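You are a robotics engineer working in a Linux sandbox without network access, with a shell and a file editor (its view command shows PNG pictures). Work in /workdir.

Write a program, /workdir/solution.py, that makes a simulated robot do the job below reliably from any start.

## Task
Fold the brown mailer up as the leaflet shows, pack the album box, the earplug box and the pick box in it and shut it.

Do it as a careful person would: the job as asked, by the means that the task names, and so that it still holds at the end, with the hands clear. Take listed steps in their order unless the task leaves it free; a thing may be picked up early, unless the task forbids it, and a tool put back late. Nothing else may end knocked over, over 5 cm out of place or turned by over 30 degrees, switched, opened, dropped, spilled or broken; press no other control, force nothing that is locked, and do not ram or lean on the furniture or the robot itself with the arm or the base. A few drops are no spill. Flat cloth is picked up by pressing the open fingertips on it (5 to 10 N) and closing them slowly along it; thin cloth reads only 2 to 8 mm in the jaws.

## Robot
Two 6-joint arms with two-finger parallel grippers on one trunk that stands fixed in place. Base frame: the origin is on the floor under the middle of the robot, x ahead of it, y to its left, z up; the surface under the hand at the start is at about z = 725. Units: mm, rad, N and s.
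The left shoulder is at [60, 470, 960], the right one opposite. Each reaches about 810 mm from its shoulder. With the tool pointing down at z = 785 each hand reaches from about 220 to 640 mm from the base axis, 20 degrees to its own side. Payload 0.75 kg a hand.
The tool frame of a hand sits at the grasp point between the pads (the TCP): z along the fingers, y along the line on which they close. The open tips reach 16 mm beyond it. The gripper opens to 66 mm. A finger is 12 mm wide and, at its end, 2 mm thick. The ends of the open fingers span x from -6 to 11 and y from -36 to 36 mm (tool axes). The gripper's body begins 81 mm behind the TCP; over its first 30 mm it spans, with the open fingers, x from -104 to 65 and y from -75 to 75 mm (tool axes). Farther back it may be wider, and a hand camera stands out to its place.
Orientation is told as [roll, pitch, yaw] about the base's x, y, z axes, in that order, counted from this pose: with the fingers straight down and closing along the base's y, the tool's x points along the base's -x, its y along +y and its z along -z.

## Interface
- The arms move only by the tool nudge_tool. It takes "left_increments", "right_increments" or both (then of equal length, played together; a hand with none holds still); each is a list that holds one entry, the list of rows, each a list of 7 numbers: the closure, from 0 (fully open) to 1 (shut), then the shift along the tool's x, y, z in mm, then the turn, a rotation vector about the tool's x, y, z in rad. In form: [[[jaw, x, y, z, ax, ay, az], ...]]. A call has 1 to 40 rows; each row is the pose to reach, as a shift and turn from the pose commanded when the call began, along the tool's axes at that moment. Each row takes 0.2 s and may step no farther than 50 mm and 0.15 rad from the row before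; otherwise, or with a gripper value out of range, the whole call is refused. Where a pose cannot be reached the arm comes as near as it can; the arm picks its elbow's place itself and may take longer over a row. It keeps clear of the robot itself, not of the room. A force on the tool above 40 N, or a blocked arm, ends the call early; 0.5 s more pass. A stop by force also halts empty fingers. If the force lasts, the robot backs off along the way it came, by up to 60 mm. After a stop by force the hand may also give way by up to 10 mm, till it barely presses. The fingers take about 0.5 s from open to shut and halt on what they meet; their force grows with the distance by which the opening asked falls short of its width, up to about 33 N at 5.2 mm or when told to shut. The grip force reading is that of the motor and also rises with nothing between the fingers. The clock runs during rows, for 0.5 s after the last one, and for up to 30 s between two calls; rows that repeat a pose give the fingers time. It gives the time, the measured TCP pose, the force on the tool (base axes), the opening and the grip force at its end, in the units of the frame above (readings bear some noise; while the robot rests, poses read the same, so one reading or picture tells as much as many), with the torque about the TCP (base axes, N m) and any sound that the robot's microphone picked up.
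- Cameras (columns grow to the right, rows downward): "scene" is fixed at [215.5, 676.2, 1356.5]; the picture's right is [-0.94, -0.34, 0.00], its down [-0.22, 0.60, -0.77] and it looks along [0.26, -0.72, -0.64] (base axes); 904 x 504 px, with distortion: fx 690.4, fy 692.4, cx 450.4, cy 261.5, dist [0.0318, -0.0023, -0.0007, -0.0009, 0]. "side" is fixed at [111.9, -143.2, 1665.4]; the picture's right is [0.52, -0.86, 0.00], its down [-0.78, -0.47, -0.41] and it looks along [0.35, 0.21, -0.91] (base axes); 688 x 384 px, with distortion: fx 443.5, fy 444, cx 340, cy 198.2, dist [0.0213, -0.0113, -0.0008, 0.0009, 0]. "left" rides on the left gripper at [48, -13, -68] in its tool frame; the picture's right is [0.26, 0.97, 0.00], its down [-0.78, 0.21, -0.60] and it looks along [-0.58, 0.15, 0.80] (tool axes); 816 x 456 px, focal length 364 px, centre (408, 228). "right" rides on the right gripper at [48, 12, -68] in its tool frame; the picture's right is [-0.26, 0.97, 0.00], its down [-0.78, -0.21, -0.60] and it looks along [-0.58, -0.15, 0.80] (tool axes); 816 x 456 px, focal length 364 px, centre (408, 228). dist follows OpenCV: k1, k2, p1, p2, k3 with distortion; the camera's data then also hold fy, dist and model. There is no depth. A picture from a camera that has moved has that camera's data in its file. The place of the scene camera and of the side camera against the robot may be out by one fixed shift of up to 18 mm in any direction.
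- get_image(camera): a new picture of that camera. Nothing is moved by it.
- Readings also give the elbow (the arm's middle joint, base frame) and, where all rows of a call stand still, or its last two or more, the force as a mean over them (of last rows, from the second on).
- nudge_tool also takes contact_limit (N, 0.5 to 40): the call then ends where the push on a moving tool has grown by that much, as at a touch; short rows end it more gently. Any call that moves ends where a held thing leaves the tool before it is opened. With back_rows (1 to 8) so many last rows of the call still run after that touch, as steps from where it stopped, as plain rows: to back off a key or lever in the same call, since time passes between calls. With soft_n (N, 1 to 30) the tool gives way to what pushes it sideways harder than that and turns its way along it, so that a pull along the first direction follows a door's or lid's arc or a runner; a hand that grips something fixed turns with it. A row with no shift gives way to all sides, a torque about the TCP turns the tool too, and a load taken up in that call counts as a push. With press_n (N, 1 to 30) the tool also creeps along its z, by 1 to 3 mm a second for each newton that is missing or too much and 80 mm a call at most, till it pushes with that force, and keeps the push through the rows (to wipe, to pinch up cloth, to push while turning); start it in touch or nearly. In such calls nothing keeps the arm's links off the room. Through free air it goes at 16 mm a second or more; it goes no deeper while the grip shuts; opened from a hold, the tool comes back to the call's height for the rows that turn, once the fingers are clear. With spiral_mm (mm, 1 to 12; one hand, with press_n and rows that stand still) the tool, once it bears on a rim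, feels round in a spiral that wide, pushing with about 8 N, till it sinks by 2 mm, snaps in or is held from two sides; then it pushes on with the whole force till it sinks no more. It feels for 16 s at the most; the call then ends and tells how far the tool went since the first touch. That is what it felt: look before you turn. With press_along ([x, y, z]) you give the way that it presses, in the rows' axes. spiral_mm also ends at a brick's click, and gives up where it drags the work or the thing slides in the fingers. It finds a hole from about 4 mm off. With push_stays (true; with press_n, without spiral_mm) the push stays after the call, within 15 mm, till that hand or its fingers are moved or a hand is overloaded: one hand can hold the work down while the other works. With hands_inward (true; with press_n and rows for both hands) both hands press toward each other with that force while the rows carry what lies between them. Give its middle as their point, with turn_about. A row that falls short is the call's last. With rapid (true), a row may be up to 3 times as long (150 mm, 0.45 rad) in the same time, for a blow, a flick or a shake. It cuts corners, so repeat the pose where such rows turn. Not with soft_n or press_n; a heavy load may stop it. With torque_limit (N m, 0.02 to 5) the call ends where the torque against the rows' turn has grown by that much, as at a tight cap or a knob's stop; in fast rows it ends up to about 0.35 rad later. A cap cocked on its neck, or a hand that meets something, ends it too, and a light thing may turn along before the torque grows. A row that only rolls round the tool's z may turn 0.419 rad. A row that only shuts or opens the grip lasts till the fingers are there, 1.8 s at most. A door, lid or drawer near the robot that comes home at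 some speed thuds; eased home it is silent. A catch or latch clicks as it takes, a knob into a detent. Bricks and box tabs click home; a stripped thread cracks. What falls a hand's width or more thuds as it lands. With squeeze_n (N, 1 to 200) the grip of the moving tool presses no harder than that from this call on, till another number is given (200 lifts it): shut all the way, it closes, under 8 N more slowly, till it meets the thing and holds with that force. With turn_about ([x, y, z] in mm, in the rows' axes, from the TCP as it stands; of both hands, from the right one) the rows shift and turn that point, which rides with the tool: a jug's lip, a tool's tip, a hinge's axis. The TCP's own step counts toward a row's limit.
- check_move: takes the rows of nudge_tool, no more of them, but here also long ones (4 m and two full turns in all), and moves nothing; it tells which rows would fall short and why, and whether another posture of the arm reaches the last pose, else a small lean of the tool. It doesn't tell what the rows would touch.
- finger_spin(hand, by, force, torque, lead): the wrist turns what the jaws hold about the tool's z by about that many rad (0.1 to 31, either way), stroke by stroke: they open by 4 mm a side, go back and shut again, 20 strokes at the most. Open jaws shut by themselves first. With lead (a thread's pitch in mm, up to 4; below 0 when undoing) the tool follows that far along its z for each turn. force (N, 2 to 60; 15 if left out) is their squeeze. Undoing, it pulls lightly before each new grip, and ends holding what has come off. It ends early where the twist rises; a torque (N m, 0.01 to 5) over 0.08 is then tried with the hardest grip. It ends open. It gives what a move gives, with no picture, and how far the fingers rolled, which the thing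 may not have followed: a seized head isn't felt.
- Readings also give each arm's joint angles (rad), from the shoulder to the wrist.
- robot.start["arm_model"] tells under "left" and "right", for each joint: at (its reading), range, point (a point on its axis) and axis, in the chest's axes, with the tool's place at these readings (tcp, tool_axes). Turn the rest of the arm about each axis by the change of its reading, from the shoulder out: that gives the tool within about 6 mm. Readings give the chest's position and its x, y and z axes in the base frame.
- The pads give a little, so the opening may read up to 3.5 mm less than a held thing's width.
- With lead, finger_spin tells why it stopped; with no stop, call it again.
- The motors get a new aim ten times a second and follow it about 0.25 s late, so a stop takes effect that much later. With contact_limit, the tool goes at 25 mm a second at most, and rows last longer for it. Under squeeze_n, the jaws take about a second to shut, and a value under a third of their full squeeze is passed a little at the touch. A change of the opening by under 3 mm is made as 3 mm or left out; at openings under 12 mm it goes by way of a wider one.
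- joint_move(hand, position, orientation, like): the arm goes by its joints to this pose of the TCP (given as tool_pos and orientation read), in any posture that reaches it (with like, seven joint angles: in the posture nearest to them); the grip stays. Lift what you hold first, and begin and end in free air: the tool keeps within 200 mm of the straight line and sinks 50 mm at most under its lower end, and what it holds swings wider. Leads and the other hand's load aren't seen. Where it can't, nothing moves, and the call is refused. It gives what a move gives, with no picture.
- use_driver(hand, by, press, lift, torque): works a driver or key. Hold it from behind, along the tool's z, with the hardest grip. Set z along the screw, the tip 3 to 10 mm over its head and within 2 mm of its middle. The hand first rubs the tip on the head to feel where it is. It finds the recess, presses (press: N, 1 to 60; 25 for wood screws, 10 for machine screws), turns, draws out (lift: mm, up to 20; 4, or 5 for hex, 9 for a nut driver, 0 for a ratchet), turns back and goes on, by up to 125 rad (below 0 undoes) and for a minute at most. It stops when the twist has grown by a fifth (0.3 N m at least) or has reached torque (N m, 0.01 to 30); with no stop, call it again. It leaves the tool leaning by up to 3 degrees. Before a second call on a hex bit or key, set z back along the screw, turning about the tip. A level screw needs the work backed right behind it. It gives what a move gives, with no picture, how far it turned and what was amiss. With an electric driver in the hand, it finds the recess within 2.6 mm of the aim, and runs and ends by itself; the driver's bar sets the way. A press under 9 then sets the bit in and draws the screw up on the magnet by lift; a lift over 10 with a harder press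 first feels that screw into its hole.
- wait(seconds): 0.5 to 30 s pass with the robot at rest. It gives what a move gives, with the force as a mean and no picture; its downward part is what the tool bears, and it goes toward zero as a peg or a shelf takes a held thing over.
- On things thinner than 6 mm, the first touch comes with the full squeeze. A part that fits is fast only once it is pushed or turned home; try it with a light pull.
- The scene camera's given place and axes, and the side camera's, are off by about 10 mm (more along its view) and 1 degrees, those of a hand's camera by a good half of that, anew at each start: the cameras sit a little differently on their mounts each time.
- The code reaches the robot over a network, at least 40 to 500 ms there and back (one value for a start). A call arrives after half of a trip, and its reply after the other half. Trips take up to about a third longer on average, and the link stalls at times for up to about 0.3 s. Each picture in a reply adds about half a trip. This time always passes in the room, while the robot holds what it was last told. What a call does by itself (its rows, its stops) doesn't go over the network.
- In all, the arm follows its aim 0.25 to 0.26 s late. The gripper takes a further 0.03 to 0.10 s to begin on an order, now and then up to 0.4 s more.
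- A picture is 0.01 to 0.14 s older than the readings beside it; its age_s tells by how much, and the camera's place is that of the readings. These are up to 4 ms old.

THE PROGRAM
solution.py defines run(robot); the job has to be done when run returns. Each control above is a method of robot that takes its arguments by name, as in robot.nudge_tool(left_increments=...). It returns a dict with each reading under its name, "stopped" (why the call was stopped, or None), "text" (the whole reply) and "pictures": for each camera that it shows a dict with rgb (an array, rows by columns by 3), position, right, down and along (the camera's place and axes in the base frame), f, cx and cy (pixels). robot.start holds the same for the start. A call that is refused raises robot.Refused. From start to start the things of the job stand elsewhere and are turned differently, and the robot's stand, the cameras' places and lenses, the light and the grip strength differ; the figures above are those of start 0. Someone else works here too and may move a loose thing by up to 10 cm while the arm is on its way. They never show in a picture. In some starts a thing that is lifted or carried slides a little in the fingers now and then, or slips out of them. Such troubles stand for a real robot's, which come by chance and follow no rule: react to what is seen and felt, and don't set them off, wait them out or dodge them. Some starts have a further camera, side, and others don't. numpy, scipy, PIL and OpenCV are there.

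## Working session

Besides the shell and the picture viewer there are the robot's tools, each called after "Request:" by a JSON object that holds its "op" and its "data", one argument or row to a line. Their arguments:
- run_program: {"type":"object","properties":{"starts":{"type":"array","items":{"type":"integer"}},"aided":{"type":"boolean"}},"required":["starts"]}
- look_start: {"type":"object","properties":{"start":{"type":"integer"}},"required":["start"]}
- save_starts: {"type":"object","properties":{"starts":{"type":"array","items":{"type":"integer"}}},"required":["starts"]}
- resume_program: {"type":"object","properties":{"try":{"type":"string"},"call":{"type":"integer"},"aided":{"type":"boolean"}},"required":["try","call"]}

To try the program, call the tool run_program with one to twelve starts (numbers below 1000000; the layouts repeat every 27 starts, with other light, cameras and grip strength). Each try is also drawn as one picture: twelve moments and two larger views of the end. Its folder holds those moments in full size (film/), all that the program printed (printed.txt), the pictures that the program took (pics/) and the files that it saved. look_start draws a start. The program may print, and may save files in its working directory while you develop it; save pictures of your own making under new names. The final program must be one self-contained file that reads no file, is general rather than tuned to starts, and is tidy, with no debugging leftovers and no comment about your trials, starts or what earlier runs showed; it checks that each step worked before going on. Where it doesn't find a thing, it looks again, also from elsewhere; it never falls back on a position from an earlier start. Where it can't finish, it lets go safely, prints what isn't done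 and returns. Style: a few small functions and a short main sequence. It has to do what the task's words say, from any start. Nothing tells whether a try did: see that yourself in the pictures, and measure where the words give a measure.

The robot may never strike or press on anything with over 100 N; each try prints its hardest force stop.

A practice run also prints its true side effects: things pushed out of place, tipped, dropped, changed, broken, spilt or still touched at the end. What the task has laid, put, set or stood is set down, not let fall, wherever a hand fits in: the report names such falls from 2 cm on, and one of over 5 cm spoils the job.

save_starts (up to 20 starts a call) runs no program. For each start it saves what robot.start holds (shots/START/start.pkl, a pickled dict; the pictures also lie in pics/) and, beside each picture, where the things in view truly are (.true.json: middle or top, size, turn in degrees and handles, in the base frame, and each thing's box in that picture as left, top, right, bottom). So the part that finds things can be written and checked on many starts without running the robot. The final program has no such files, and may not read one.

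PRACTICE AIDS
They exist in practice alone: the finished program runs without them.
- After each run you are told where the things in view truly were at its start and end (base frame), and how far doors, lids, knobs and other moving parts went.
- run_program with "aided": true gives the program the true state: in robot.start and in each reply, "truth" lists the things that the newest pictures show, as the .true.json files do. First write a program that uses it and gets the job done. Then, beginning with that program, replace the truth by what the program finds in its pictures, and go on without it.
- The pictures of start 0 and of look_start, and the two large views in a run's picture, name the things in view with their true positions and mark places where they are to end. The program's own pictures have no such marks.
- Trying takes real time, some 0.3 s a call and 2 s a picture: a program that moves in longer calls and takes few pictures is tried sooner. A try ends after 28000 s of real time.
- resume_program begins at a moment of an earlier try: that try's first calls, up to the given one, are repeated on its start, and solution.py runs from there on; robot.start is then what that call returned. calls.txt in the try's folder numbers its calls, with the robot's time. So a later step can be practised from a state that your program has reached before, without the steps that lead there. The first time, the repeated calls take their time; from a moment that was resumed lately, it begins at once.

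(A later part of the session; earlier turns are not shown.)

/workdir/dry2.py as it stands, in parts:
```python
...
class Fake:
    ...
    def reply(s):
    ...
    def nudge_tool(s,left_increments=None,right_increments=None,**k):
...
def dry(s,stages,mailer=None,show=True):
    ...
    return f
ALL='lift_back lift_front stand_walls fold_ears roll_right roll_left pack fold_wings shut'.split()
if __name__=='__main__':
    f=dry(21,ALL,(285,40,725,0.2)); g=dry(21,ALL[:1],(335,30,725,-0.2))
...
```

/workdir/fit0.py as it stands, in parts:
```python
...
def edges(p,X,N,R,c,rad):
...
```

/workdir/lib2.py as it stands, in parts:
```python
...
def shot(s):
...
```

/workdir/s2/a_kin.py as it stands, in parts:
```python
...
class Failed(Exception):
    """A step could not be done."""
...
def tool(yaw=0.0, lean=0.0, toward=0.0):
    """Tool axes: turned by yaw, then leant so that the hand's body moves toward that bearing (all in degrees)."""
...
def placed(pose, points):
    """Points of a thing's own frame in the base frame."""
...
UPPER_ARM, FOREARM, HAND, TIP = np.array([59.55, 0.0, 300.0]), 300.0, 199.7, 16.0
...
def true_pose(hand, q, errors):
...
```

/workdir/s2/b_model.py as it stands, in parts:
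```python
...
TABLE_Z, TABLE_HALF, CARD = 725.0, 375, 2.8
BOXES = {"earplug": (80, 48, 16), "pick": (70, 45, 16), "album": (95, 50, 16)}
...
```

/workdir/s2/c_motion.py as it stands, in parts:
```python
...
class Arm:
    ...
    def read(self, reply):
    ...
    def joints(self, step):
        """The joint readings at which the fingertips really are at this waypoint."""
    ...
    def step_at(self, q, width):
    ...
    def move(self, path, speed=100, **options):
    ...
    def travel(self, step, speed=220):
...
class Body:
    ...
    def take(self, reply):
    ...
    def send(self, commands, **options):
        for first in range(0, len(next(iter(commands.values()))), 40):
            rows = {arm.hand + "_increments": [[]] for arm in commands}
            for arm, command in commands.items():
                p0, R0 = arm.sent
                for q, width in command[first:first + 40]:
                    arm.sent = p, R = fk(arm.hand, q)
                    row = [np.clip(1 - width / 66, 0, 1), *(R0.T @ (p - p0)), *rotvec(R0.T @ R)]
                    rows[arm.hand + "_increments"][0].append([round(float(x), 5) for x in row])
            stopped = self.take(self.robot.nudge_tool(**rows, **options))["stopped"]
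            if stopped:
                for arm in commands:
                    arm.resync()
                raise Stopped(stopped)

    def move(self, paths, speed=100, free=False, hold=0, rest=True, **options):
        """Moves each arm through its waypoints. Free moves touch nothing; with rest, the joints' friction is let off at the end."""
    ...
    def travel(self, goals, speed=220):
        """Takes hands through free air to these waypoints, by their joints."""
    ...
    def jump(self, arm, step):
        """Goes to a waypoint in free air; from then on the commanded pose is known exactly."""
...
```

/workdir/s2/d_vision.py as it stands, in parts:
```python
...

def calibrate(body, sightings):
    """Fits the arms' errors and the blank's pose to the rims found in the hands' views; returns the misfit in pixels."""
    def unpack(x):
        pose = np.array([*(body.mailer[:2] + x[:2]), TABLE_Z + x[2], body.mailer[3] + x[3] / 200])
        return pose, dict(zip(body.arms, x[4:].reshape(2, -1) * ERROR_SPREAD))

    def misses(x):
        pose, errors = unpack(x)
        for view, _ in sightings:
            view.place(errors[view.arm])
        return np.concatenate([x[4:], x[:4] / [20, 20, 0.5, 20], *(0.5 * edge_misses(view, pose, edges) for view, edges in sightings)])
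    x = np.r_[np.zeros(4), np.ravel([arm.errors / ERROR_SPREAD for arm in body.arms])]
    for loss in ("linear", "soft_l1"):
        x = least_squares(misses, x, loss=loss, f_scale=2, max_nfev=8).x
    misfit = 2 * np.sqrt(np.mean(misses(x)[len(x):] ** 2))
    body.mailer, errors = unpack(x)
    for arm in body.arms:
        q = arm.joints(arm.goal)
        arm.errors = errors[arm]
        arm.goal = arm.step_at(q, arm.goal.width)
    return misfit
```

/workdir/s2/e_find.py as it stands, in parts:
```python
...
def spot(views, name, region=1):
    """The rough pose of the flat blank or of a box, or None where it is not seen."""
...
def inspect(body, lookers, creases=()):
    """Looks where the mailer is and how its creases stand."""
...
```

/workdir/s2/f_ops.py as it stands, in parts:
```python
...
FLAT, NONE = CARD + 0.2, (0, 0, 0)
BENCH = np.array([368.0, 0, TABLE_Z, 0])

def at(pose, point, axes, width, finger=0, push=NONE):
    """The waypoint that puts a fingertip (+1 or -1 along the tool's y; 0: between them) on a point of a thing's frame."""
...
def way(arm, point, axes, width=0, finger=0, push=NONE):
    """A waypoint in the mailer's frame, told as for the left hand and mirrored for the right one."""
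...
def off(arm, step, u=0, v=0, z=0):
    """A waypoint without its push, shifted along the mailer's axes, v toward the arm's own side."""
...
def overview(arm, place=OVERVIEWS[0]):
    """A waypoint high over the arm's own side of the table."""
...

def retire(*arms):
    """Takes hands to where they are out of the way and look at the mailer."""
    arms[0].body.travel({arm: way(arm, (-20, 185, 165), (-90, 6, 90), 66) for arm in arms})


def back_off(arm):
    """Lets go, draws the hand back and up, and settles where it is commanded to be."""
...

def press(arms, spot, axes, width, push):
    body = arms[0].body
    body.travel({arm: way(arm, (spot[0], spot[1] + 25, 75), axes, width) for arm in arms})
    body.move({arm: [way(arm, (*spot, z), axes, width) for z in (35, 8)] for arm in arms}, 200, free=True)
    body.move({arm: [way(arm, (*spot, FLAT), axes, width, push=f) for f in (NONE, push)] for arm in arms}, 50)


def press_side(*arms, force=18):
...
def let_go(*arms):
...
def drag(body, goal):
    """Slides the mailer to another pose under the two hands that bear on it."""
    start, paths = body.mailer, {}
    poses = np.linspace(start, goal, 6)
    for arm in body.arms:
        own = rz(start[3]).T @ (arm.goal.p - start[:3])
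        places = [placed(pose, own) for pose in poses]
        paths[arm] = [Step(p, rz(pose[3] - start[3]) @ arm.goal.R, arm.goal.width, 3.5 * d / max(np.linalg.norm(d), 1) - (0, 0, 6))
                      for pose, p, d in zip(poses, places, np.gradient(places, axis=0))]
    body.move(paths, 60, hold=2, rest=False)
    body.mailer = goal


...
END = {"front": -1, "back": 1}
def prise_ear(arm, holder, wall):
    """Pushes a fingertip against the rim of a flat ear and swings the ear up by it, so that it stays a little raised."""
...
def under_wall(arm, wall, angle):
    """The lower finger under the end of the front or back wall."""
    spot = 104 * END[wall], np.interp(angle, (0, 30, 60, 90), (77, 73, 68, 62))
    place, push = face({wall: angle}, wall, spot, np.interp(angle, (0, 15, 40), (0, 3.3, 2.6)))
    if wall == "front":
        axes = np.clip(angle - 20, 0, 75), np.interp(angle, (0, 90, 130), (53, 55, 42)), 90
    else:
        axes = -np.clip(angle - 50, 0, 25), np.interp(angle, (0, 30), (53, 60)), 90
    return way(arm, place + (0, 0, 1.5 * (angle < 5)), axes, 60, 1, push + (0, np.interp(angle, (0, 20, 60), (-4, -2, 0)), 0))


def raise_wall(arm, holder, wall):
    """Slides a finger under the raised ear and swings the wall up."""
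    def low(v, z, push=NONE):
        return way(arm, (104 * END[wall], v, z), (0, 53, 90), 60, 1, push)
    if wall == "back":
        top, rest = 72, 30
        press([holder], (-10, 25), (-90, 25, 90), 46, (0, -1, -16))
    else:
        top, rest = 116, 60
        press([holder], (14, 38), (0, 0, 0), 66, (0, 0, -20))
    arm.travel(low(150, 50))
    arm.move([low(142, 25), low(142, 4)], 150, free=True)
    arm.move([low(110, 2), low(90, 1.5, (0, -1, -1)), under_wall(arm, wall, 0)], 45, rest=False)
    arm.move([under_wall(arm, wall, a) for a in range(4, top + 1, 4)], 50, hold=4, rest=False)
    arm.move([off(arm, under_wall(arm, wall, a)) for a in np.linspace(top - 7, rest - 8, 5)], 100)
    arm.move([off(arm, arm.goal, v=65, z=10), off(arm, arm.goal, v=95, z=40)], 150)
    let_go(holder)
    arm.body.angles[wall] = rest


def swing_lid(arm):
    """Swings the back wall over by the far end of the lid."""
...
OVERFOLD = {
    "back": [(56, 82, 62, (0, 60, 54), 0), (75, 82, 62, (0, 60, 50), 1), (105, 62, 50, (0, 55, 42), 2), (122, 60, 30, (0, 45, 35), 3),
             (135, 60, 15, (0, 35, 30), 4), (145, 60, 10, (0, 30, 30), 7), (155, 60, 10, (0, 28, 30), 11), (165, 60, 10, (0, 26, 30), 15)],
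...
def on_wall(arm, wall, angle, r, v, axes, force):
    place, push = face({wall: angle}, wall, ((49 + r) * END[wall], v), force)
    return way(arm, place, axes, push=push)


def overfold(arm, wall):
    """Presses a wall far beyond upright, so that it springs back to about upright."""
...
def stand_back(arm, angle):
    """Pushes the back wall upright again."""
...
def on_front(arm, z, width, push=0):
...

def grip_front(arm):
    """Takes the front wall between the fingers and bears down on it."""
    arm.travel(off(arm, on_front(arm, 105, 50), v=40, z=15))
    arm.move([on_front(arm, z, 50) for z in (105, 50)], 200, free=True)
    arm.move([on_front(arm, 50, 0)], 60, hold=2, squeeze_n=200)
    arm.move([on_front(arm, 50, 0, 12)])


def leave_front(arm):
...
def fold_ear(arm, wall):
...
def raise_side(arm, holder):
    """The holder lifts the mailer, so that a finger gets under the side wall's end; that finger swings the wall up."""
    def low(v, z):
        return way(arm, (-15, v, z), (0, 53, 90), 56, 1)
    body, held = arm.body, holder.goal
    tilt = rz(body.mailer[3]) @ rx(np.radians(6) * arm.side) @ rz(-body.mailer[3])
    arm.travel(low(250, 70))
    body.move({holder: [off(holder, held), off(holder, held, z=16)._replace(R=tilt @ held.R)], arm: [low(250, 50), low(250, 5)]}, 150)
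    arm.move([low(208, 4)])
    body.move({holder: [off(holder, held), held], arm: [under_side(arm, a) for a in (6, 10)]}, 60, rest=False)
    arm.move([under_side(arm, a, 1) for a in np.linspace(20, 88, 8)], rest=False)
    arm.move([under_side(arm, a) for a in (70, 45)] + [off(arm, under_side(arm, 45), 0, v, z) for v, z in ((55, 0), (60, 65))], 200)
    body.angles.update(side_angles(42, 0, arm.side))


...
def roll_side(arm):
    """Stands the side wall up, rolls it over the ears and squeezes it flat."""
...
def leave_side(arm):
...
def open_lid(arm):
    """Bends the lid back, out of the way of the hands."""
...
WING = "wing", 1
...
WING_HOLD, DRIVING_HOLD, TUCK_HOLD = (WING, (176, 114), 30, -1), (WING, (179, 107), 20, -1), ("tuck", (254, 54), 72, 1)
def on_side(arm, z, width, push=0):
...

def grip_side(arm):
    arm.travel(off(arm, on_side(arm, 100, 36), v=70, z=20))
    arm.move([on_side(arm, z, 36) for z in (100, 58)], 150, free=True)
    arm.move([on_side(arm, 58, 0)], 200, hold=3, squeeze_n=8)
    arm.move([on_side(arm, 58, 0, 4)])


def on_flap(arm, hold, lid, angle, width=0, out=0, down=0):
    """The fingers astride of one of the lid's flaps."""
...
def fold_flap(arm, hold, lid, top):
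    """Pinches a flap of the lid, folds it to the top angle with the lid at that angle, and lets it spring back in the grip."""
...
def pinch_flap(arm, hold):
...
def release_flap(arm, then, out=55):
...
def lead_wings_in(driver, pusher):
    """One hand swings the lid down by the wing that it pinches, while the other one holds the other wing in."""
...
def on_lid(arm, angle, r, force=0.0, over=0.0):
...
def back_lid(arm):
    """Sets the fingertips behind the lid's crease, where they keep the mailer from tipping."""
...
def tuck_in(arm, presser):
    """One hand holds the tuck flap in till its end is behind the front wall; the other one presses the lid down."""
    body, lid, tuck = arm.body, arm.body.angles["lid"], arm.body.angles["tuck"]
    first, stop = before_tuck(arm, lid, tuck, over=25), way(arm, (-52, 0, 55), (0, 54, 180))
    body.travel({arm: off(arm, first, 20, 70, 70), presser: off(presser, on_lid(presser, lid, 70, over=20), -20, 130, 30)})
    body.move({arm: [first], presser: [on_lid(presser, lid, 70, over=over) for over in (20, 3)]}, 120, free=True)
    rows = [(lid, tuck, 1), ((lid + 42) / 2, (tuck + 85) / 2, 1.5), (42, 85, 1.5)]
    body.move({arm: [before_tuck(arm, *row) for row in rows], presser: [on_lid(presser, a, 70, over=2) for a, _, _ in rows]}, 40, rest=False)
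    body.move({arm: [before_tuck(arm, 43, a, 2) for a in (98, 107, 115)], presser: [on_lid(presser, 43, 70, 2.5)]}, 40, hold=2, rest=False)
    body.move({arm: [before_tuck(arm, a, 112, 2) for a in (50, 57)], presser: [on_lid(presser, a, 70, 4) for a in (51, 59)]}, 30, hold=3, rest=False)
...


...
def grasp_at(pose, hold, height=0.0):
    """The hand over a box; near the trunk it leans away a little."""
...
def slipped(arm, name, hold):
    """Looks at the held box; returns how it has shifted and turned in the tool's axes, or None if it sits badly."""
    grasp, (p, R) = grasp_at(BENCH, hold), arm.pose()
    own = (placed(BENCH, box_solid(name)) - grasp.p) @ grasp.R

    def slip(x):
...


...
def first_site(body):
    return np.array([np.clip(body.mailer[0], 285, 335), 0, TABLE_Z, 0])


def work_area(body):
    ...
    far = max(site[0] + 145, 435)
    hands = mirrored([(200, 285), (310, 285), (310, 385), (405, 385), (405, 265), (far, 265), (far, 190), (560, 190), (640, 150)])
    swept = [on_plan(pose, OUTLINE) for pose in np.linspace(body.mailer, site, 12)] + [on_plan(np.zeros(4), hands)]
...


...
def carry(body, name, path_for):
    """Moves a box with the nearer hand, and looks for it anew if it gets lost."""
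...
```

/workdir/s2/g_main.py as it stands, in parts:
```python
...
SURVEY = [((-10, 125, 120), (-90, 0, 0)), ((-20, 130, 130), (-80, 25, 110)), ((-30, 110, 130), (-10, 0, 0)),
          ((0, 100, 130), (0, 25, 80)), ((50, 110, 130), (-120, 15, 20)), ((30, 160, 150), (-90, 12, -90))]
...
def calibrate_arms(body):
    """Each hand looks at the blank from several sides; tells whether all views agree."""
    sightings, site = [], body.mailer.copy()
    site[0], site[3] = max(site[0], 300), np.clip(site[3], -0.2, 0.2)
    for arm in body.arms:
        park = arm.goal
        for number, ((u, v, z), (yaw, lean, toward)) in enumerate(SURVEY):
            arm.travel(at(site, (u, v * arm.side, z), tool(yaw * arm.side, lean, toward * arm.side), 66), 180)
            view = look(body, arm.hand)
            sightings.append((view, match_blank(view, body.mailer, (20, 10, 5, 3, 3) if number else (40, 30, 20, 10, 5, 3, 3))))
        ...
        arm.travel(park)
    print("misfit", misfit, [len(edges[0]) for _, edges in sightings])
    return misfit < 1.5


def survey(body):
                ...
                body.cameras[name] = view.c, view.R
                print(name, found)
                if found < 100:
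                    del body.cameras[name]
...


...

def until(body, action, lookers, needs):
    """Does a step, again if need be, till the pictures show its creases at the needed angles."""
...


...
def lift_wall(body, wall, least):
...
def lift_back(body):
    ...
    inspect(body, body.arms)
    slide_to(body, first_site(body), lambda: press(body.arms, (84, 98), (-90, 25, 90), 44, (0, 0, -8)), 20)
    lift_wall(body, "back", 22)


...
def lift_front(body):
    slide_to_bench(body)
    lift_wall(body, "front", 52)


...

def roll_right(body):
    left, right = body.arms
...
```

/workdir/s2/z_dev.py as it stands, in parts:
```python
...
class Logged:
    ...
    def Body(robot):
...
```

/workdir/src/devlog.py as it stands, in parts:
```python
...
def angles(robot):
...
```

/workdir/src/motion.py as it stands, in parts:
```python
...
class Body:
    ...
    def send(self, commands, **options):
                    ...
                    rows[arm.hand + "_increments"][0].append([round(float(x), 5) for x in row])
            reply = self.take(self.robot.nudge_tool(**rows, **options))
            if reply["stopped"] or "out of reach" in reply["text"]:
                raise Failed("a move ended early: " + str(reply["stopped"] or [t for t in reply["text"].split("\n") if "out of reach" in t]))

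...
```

```bash
cd /workdir; python3 - <<'E'
s=open('s2/f_ops.py').read()
def rep(a,b,n=1):
    global s
    assert s.count(a)>=1,a
    s=s.replace(a,b)
rep('''def retire(*arms):
    """Takes hands to where they are out of the way and look at the mailer."""
    arms[0].body.travel({arm: way(arm, (-20, 185, 165), (-90, 6, 90), 66) for arm in arms})
''','''def over_mailer(arm, point, axes):
    """A waypoint for a look at the mailer, kept away from the trunk however the mailer lies."""
    x, y, z, turn = arm.body.mailer
    yaw, lean, toward = axes
    return at(np.array([max(x, 300), y, z, np.clip(turn, -0.2, 0.2)]), np.multiply(point, [1, arm.side, 1]), tool(yaw * arm.side, lean, toward * arm.side), 66)


def retire(*arms):
    """Takes hands to where they are out of the way and look at the mailer."""
    arms[0].body.travel({arm: over_mailer(arm, (-20, 185, 165), (-90, 6, 90)) for arm in arms})
''')
rep('''def press(arms, spot, axes, width, push):
    body = arms[0].body
    body.travel({arm: way(arm, (spot[0], spot[1] + 25, 75), axes, width) for arm in arms})
    body.move({arm: [way(arm, (*spot, z), axes, width) for z in (35, 8)] for arm in arms}, 200, free=True)
    body.move({arm: [way(arm, (*spot, FLAT), axes, width, push=f) for f in (NONE, push)] for arm in arms}, 50)
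''','''def press(arms, spot, axes, width, push, turn=0.0):
    """Sets the open fingertips on the flat card; turn (degrees) swivels both hands the same way."""
    def on(arm, v, z, force=NONE):
        return way(arm, (spot[0], spot[1] + v, z), np.add(axes, (turn * arm.side, 0, turn * arm.side)), width, push=force)
    body = arms[0].body
    body.travel({arm: on(arm, 25, 75) for arm in arms})
    body.move({arm: [on(arm, 0, 35), on(arm, 0, 9)] for arm in arms}, 200, free=True)
    body.move({arm: [on(arm, 0, FLAT), on(arm, 0, FLAT, push)] for arm in arms}, 50)


def press_back(body):
    press(body.arms, (92, 84), (-90, 25, 90), 38, (0, 0, -8), -np.degrees(body.mailer[3]))
''')
rep("np.interp(angle, (0, 15, 40), (0, 3.3, 2.6))","np.interp(angle, (0, 15, 40, 80, 110), (0, 3.3, 2.6, 2.6, 4))")
rep("return way(arm, place + (0, 0, 1.5 * (angle < 5)), axes,","return way(arm, place, axes,")
rep('''        top, rest = 72, 30
        press([holder], (-10, 25), (-90, 25, 90), 46, (0, -1, -16))''','''        top, rest = 82, 40
        press([holder], (-24, 25), (-90, 25, 90), 46, (0, -1, -16))''')
rep('''    arm.move([low(142, 25), low(142, 4)], 150, free=True)
    arm.move([low(110, 2), low(90, 1.5, (0, -1, -1)), under_wall(arm, wall, 0)], 45, rest=False)
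    arm.move([under_wall(arm, wall, a) for a in range(4, top + 1, 4)], 50, hold=4, rest=False)''','''    arm.move([low(142, 25), low(142, 7)], 150, free=True)
    arm.move([low(110, 5.5), low(90, 5, (0, -1, 0)), under_wall(arm, wall, 5)], 45, rest=False)
    arm.move([under_wall(arm, wall, a) for a in np.linspace(8, top, 24)], 50, hold=4, rest=False)''')
rep("arm: [low(250, 50), low(250, 5)]}, 150)\n    arm.move([low(208, 4)])","arm: [low(250, 50), low(250, 7)]}, 150)\n    arm.move([low(208, 6.5)])")
rep("np.clip(body.mailer[0], 285, 335)","np.clip(body.mailer[0], 297, 335)")
open('s2/f_ops.py','w').write(s)

s=open('s2/g_main.py').read()
rep("lambda: press(body.arms, (84, 98), (-90, 25, 90), 44, (0, 0, -8)), 20)","lambda: press_back(body), 12)")
rep('lift_wall(body, "back", 22)','lift_wall(body, "back", 33)')
rep('lift_wall(body, "front", 52)','lift_wall(body, "front", 48)')
open('s2/g_main.py','w').write(s)

s=open('s2/c_motion.py').read()
rep('''            stopped = self.take(self.robot.nudge_tool(**rows, **options))["stopped"]
''','''            reply = self.take(self.robot.nudge_tool(**rows, **options))
            stopped = reply["stopped"] or next((key for key in reply if "out of reach" in key), None)
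''')
open('s2/c_motion.py','w').write(s)
E
cat > scan.py <<'E'
# scan.py stage... : warnings of each stage against the mailer's x (and y, yaw)
from dry2 import *
import copy
def states():
    out={}
    def grab(f,st): out[st]=(dict(f.body.angles),set(f.body.fast))
    S,P=shot(21); f=dry(21,[],(368,0,725,0),False); f.check=lambda *a:None
    for st in ALL: grab(f,st); getattr(lib2,st)(f.body)
    return out
ST=states(); lib2.slide_to=lambda *a,**k:None
def one(st,pose):
    f=dry(21,[],pose,False); b=f.body; b.angles,b.fast=copy.deepcopy(ST[st]); f.map=False
    b.boxes={'earplug':np.array([510,-300,725,0.]),'pick':np.array([610,330,725,0.]),'album':np.array([500,300,725,0.])}
    lib2.retire(*b.arms)
    if st in('roll_right','shut'):
        b.left.goal=b.left.goal
        if st=='roll_right': lib2.grip_front(b.left)
        else: lib2.pinch_flap(b.right,DRIVING_HOLD)
    f.warn={}; getattr(lib2,st)(b); W={}
    for k,v in f.warn.items():
        if 'travel' in k and not VERBOSE: continue
        a,m=min(v,key=lambda x:x[1]); W[k.replace('left ','l ').replace('right ','r ')]=f"{m}({a.split('/')[-1].split('#')[0][:9]})"
    return W
VERBOSE=0
if __name__=='__main__':
    for st in sys.argv[2:]:
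        for x in eval(sys.argv[1]):
            pose=(x,0,725,0) if np.isscalar(x) else (x[0],x[1],725,np.radians(x[2]))
            print(st,x,' '.join(f'{k}:{v}' for k,v in one(st,pose).items()),flush=True)
E
(python3 scan.py 345,357,369,381,393 lift_front stand_walls fold_ears roll_right > /tmp/a.txt &  python3 scan.py 345,357,369,381,393 roll_left pack fold_wings shut > /tmp/b.txt; wait); cat /tmp/a.txt /tmp/b.txt
```

```text
lift_front 345 r platform:7(press) l platform:0(raise_wal) hands:12(raise_wal)
lift_front 357 l platform:12(raise_wal) hands:12(raise_wal)
lift_front 369 hands:12(raise_wal)
lift_front 381 hands:12(raise_wal)
lift_front 393 hands:12(raise_wal)
stand_walls 345 l platform:7(overfold)
stand_walls 357 l j1:4(overfold)
stand_walls 369 l j1:1(overfold) l leaflet:3(overfold)
stand_walls 381 l leaflet:-7(overfold) l j1:-3(overfold) l reach:12(overfold)
stand_walls 393 l leaflet:-17(overfold) l j1:-9(overfold) l reach:2(overfold)
fold_ears 345 l platform:5(fold_ear) r platform:5(fold_ear)
fold_ears 357 
fold_ears 369 
fold_ears 381 
fold_ears 393 
roll_right 345 hands:20(roll_side)
roll_right 357 hands:20(roll_side)
roll_right 369 hands:20(roll_side)
roll_right 381 hands:20(roll_side)
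roll_right 393 hands:20(roll_side)
roll_left 345 hands:20(roll_side)
roll_left 357 hands:20(roll_side)
roll_left 369 hands:20(roll_side)
roll_left 381 hands:20(roll_side)
roll_left 393 hands:20(roll_side)
pack 345 l leaflet:-22(pick_up)
pack 357 l leaflet:-22(pick_up)
pack 369 l leaflet:-22(pick_up)
pack 381 l leaflet:-22(pick_up)
pack 393 l leaflet:-22(pick_up)
fold_wings 345 r platform:5(grip_side) l platform:5(grip_side)
fold_wings 357 
fold_wings 369 
fold_wings 381 
fold_wings 393 
shut 345 r platform:0(release_f) l platform:0(release_f)
shut 357 r platform:4(release_f) l platform:0(tuck_in)
shut 369 r platform:12(release_f) l platform:3(tuck_in)
shut 381 l platform:15(tuck_in)
shut 393 
```

```bash
cd /workdir; python3 - <<'E'
def rep(a,b):
    global s
    assert s.count(a)>=1,a
    s=s.replace(a,b)
s=open('s2/f_ops.py').read()
rep("BENCH = np.array([368.0, 0, TABLE_Z, 0])","FOLDING_SITE, PACKING_SITE = np.array([[362.0, 0, TABLE_Z, 0], [377.0, 0, TABLE_Z, 0]])")
rep("grasp, (p, R) = grasp_at(BENCH, hold), arm.pose()\n    own = (placed(BENCH,","grasp, (p, R) = grasp_at(PACKING_SITE, hold), arm.pose()\n    own = (placed(PACKING_SITE,")
rep('"back": [(56, 82, 62, (0, 60, 54), 0), (75, 82, 62, (0, 60, 50), 1), (105, 62, 50, (0, 55, 42), 2),','"back": [(59, 82, 64, (0, 60, 61), 0), (75, 82, 64, (0, 60, 57), 1), (105, 62, 50, (0, 55, 46), 2),')
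rep("way(arm, (-52, 0, 55), (0, 54, 180))","way(arm, (-52, 0, 55), (0, 47, 180))")
rep('''def press_back(body):
    press(body.arms, (92, 84), (-90, 25, 90), 38, (0, 0, -8), -np.degrees(body.mailer[3]))''','''def press_back(body, force=8):
    press(body.arms, (92, 84), (-90, 25, 90), 38, (0, 0, -force), -np.degrees(body.mailer[3]))''')
rep('''def grip_front(arm):
    """Takes the front wall between the fingers and bears down on it."""
    arm.travel(off(arm, on_front(arm, 105, 50), v=40, z=15))
    arm.move([on_front(arm, z, 50) for z in (105, 50)], 200, free=True)
    arm.move([on_front(arm, 50, 0)], 60, hold=2, squeeze_n=200)
    arm.move([on_front(arm, 50, 0, 12)])
''','''def grip_front(arm):
    """Takes the front wall between the fingers, sets the mailer right by it, and bears down on it."""
    arm.travel(off(arm, on_front(arm, 105, 50), v=40, z=15))
    arm.move([on_front(arm, z, 50) for z in (105, 50)], 200, free=True)
    arm.move([on_front(arm, 50, 0)], 60, hold=2, squeeze_n=200)
    arm.body.mailer = PACKING_SITE
    arm.move([on_front(arm, 50, 0), on_front(arm, 50, 0, 12)], 40)
''')
rep('''def grip_side(arm):
    arm.travel(off(arm, on_side(arm, 100, 36), v=70, z=20))
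    arm.move([on_side(arm, z, 36) for z in (100, 58)], 150, free=True)
    arm.move([on_side(arm, 58, 0)], 200, hold=3, squeeze_n=8)
    arm.move([on_side(arm, 58, 0, 4)])
''','''def grip_side(arm):
    """Takes a rolled wall between the fingers, sets the mailer right by it, and bears down on it."""
    arm.travel(off(arm, on_side(arm, 100, 36), v=70, z=20))
    arm.move([on_side(arm, z, 36) for z in (100, 58)], 150, free=True)
    arm.move([on_side(arm, 58, 0)], 200, hold=3, squeeze_n=8)
    arm.body.mailer = PACKING_SITE
    arm.move([on_side(arm, 58, 0), on_side(arm, 58, 0, 4)], 40)
''')
rep("(405, 385), (405, 265)","(410, 385), (410, 265)")
open('s2/f_ops.py','w').write(s)

s=open('s2/d_vision.py').read()
rep('''def calibrate(body, sightings):
    """Fits the arms' errors and the blank's pose to the rims found in the hands' views; returns the misfit in pixels."""
''','''def lowest_tip(arm, errors):
    p, R = true_pose(arm.hand, arm.q, errors)
    return p[2] + TIP * R[2, 2] + min(-R[2, 0], 9 * R[2, 0]) - (arm.width / 2 + 1) * abs(R[2, 1])


def calibrate(body, sightings, touching=()):
    """Fits the arms' errors and the blank's pose to the rims that the hands saw and to the hands that touch it; returns the misfit."""
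''')
rep('''        return np.concatenate([x[4:], x[:4] / [20, 20, 0.5, 20], *(0.5''','''        gaps = [(lowest_tip(arm, errors[arm]) - TABLE_Z - CARD) / 0.1 for arm in touching]
        return np.concatenate([x[4:], x[:4] / [20, 20, 0.5, 20], gaps, *(0.5''')
rep('''    for arm in body.arms:
        q = arm.joints(arm.goal)
        arm.errors = errors[arm]
        arm.goal = arm.step_at(q, arm.goal.width)
''','''    for arm in body.arms:
        q = arm.joints(arm.goal)
        arm.errors = errors[arm]
        arm.goal = arm.step_at(q, arm.goal.width)._replace(push=arm.goal.push)
''')
open('s2/d_vision.py','w').write(s)

s=open('s2/g_main.py').read()
rep('''    """Each hand looks at the blank from several sides; tells whether all views agree."""
    sightings, site = [], body.mailer.copy()
    site[0], site[3] = max(site[0], 300), np.clip(site[3], -0.2, 0.2)
    for arm in body.arms:
        park = arm.goal
        for number, ((u, v, z), (yaw, lean, toward)) in enumerate(SURVEY):
            arm.travel(at(site, (u, v * arm.side, z), tool(yaw * arm.side, lean, toward * arm.side), 66), 180)
''','''    """Each hand looks at the blank from several sides and touches it; tells whether all of that agrees."""
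    sightings = []
    for arm in body.arms:
        park = arm.goal
        for number, (point, axes) in enumerate(SURVEY):
            arm.travel(over_mailer(arm, point, axes), 180)
''')
rep('''    print("misfit", misfit, [len(edges[0]) for _, edges in sightings])
    return misfit < 1.5
''','''    if misfit < 1.5:
        retire(*body.arms)
        press_back(body, 13)
        misfit = calibrate(body, sightings, body.arms)
        let_go(*body.arms)
        body.travel({arm: overview(arm) for arm in body.arms})
    return misfit < 1.5
''')
rep('''                print(name, found)
''','')
a=s.index("def until(")
s=s[:a]+'''def stands(body, needs):
    return all(low <= body.angles.setdefault(crease, 0) <= high for crease, (low, high) in needs.items())


def until(body, action, lookers, needs):
    """Does a step, again if need be, till the pictures show its creases at the needed angles."""
    for _ in range(3):
        if not stands(body, needs):
            action()
            retire(*lookers)
            inspect(body, lookers, needs)
    if not stands(body, needs):
        raise Failed(f"these creases did not stay folded: {list(needs)}")


def look_again(body, creases=()):
    retire(*body.arms)
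    inspect(body, body.arms, creases)


def slide_to(body, goal, take_hold, within):
    for _ in range(4):
        if np.all(abs(body.mailer - goal) < within):
            return
        take_hold()
        drag(body, goal)
        let_go(*body.arms)
        look_again(body)
    raise Failed("the blank could not be slid into place")


def slide_to_fold(body):
    slide_to(body, FOLDING_SITE, lambda: press_side(*body.arms, force=8), (7, 15, 1, 0.05))


def lift_wall(body, wall, least):
    left, right = body.arms
    until(body, lambda: prise_ear(left, right, wall), body.arms, {(wall + " ear", 1): (12, 90)})
    until(body, lambda: raise_wall(left, right, wall), body.arms, {wall: (least, 100)})


def lift_back(body):
    look_again(body)
    if stands(body, {"back": (-5, 5), ("back ear", 1): (-5, 5)}):
        slide_to(body, first_site(body), lambda: press_back(body), (12, 25, 1, 0.1))
    lift_wall(body, "back", 33)


def lift_front(body):
    slide_to_fold(body)
    lift_wall(body, "front", 48)


def stand_walls(body):
    left, right = body.arms
    slide_to_fold(body)
    press_side(right)
    until(body, lambda: swing_lid(left), [left], {"back": (62, 110)})
    until(body, lambda: overfold(left, "back"), [left], {"back": (79, 110)})
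    until(body, lambda: overfold(left, "front"), [left], {"front": (80, 110)})
    let_go(right)
    look_again(body)


def fold_ears(body):
    for arm, holder in (body.arms, body.arms[::-1]):
        grip_front(holder)
        inspect(body, [arm])
        for wall in END:
            until(body, lambda: fold_ear(arm, wall), [arm], {(wall + " ear", arm.side): (52, 110)})
        leave_front(holder)
        look_again(body)


def roll_wall(arm, holder):
    body = arm.body
    if ("inner", arm.side) not in body.fast:
        grip_front(holder)
        inspect(body, [arm])
        until(body, lambda: raise_side(arm, holder), [arm], {("outer", arm.side): (25, 90)})
        until(body, lambda: stand_back(arm, 85), [arm], {"back": (81, 100)})
        roll_side(arm)
        leave_front(holder)
        retire(holder)
        leave_side(arm)
        look_again(body)


def roll_right(body):
    roll_wall(body.right, body.left)


def bend_lid(body):
    left, right = body.arms
    grip_side(right)
    inspect(body, [left], ["lid"])
    until(body, lambda: open_lid(left), [left], {"lid": (-60, -12)})
    leave_side(right)
    look_again(body)


def roll_left(body):
    roll_wall(body.left, body.right)


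def pack(body):
    for name in BOXES:
        if name in body.boxes:
            carry(body, name, way_in)
            del body.boxes[name]
            look_again(body)


def fold_wings(body):
    left, right = body.arms
    grip_side(right)
    inspect(body, [left], ["lid"])
    pinch_flap(left, WING_HOLD)
    fold_flap(left, WING_HOLD, -15, 120)
    release_flap(left, (-20, 120, 0))
    leave_side(right)
    look_again(body, ["lid", WING])
    grip_side(left)
    inspect(body, [right], ["lid"])
    pinch_flap(right, DRIVING_HOLD)
    fold_flap(right, DRIVING_HOLD, -12, 100)
    leave_side(left)
    retire(left)
    inspect(body, [left], [WING])
    lead_wings_in(right, left)
    retire(left)
    inspect(body, [left], ["lid", WING])


def fold_tuck(body):
    left, right = body.arms
    pinch_flap(left, TUCK_HOLD)
    release_flap(right, (0, 50, 25), 48)
    back_lid(right)
    fold_flap(left, TUCK_HOLD, 43, 98)
    release_flap(left, (40, 40, 110))
    right.move([on_lid(right, 30, 24, over=25), off(right, on_lid(right, 30, 24, over=25), -10, 140, 70)], 150)
    look_again(body, ["lid", "tuck"])


def shut(body):
    tuck_in(*body.arms)
    look_again(body, ["lid"])


STAGES = [survey, clear_room, lift_back, lift_front, stand_walls, fold_ears, roll_right, bend_lid, roll_left, pack, fold_wings, fold_tuck, shut]


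def recover(body):
    """Gets both hands clear and looks at everything that may have moved."""
    for arm in body.arms:
        back_off(arm)
    if body.mailer is not None:
        look_again(body, [crease for crease in body.angles if crease not in body.fast])


def attempt(body, stage):
    for tries_left in (2, 1, 0):
        try:
            return stage(body)
        except (Failed, body.robot.Refused) as problem:
            print(f"{stage.__name__}: {problem}")
            recover(body)
    raise Failed(stage.__name__)


def run(robot):
    body = Body(robot)
    for stage in STAGES:
        attempt(body, stage)
'''
open('s2/g_main.py','w').write(s)
s=open('dry2.py').read()
rep("ALL='lift_back lift_front stand_walls fold_ears roll_right roll_left pack fold_wings shut'","ALL='lift_back lift_front stand_walls fold_ears roll_right bend_lid roll_left pack fold_wings fold_tuck shut'")
open('dry2.py','w').write(s)
s=open('scan.py').read()
a=s.index("    if st in('roll_right','shut'):"); b=s.index("    f.warn={}; get")
s=s[:a]+"    if st=='fold_tuck': lib2.pinch_flap(b.right,DRIVING_HOLD)\n"+s[b:]
open('scan.py','w').write(s)
E
cat > d4.py <<'E'
from dry2 import *
for s in range(int(sys.argv[1]),int(sys.argv[2])):
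    S,P=shot(s); f=dry(s,[],None,False); b=f.body; f.map=False; f.warn={}
    for arm in b.arms: b.jump(arm,overview(arm))
    retire(*b.arms); press_back(b,13); let_go(*b.arms); b.travel({arm: overview(arm) for arm in b.arms}); retire(*b.arms); m=b.mailer.copy()
    press_back(b); drag(b,first_site(b)); let_go(*b.arms); retire(*b.arms)
    print(s,m[:2].round(),round(np.degrees(m[3])),{k:min(v,key=lambda x:x[1]) for k,v in f.warn.items()},flush=True)
E
(python3 d4.py 0 14 > /tmp/a.txt & python3 d4.py 14 27 > /tmp/b.txt; wait); cat /tmp/a.txt /tmp/b.txt | grep -v "{}"; python3 dry2.py
```

```text
lift_back 86; lift_front 93; stand_walls 94; fold_ears 123; roll_right 74; bend_lid 40; roll_left 74; pack 136; fold_wings 111; fold_tuck 50; shut 32; 
time 920 calls 266
!! hands lift_front/raise_wall#53:12 lift_front/raise_wall#54:16 lift_front/raise_wall#55:12 roll_right/roll_side#130:20 roll_left/roll_side#165:20 shut/tuck_in#264:14
!! right leaflet pack/pick_up#175:1 pack/pick_up#176:-15 pack/pick_up#177:0 pack/pick_up#178:9
!! left leaflet pack/pick_up#190:8
!! left travel-mailer pack/set_down#193:3
!! left platform shut/tuck_in#263:11
lift_back 86; 
time 92 calls 30
```

```bash
cd /workdir; python3 build2.py
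```

```text
(no output)
```

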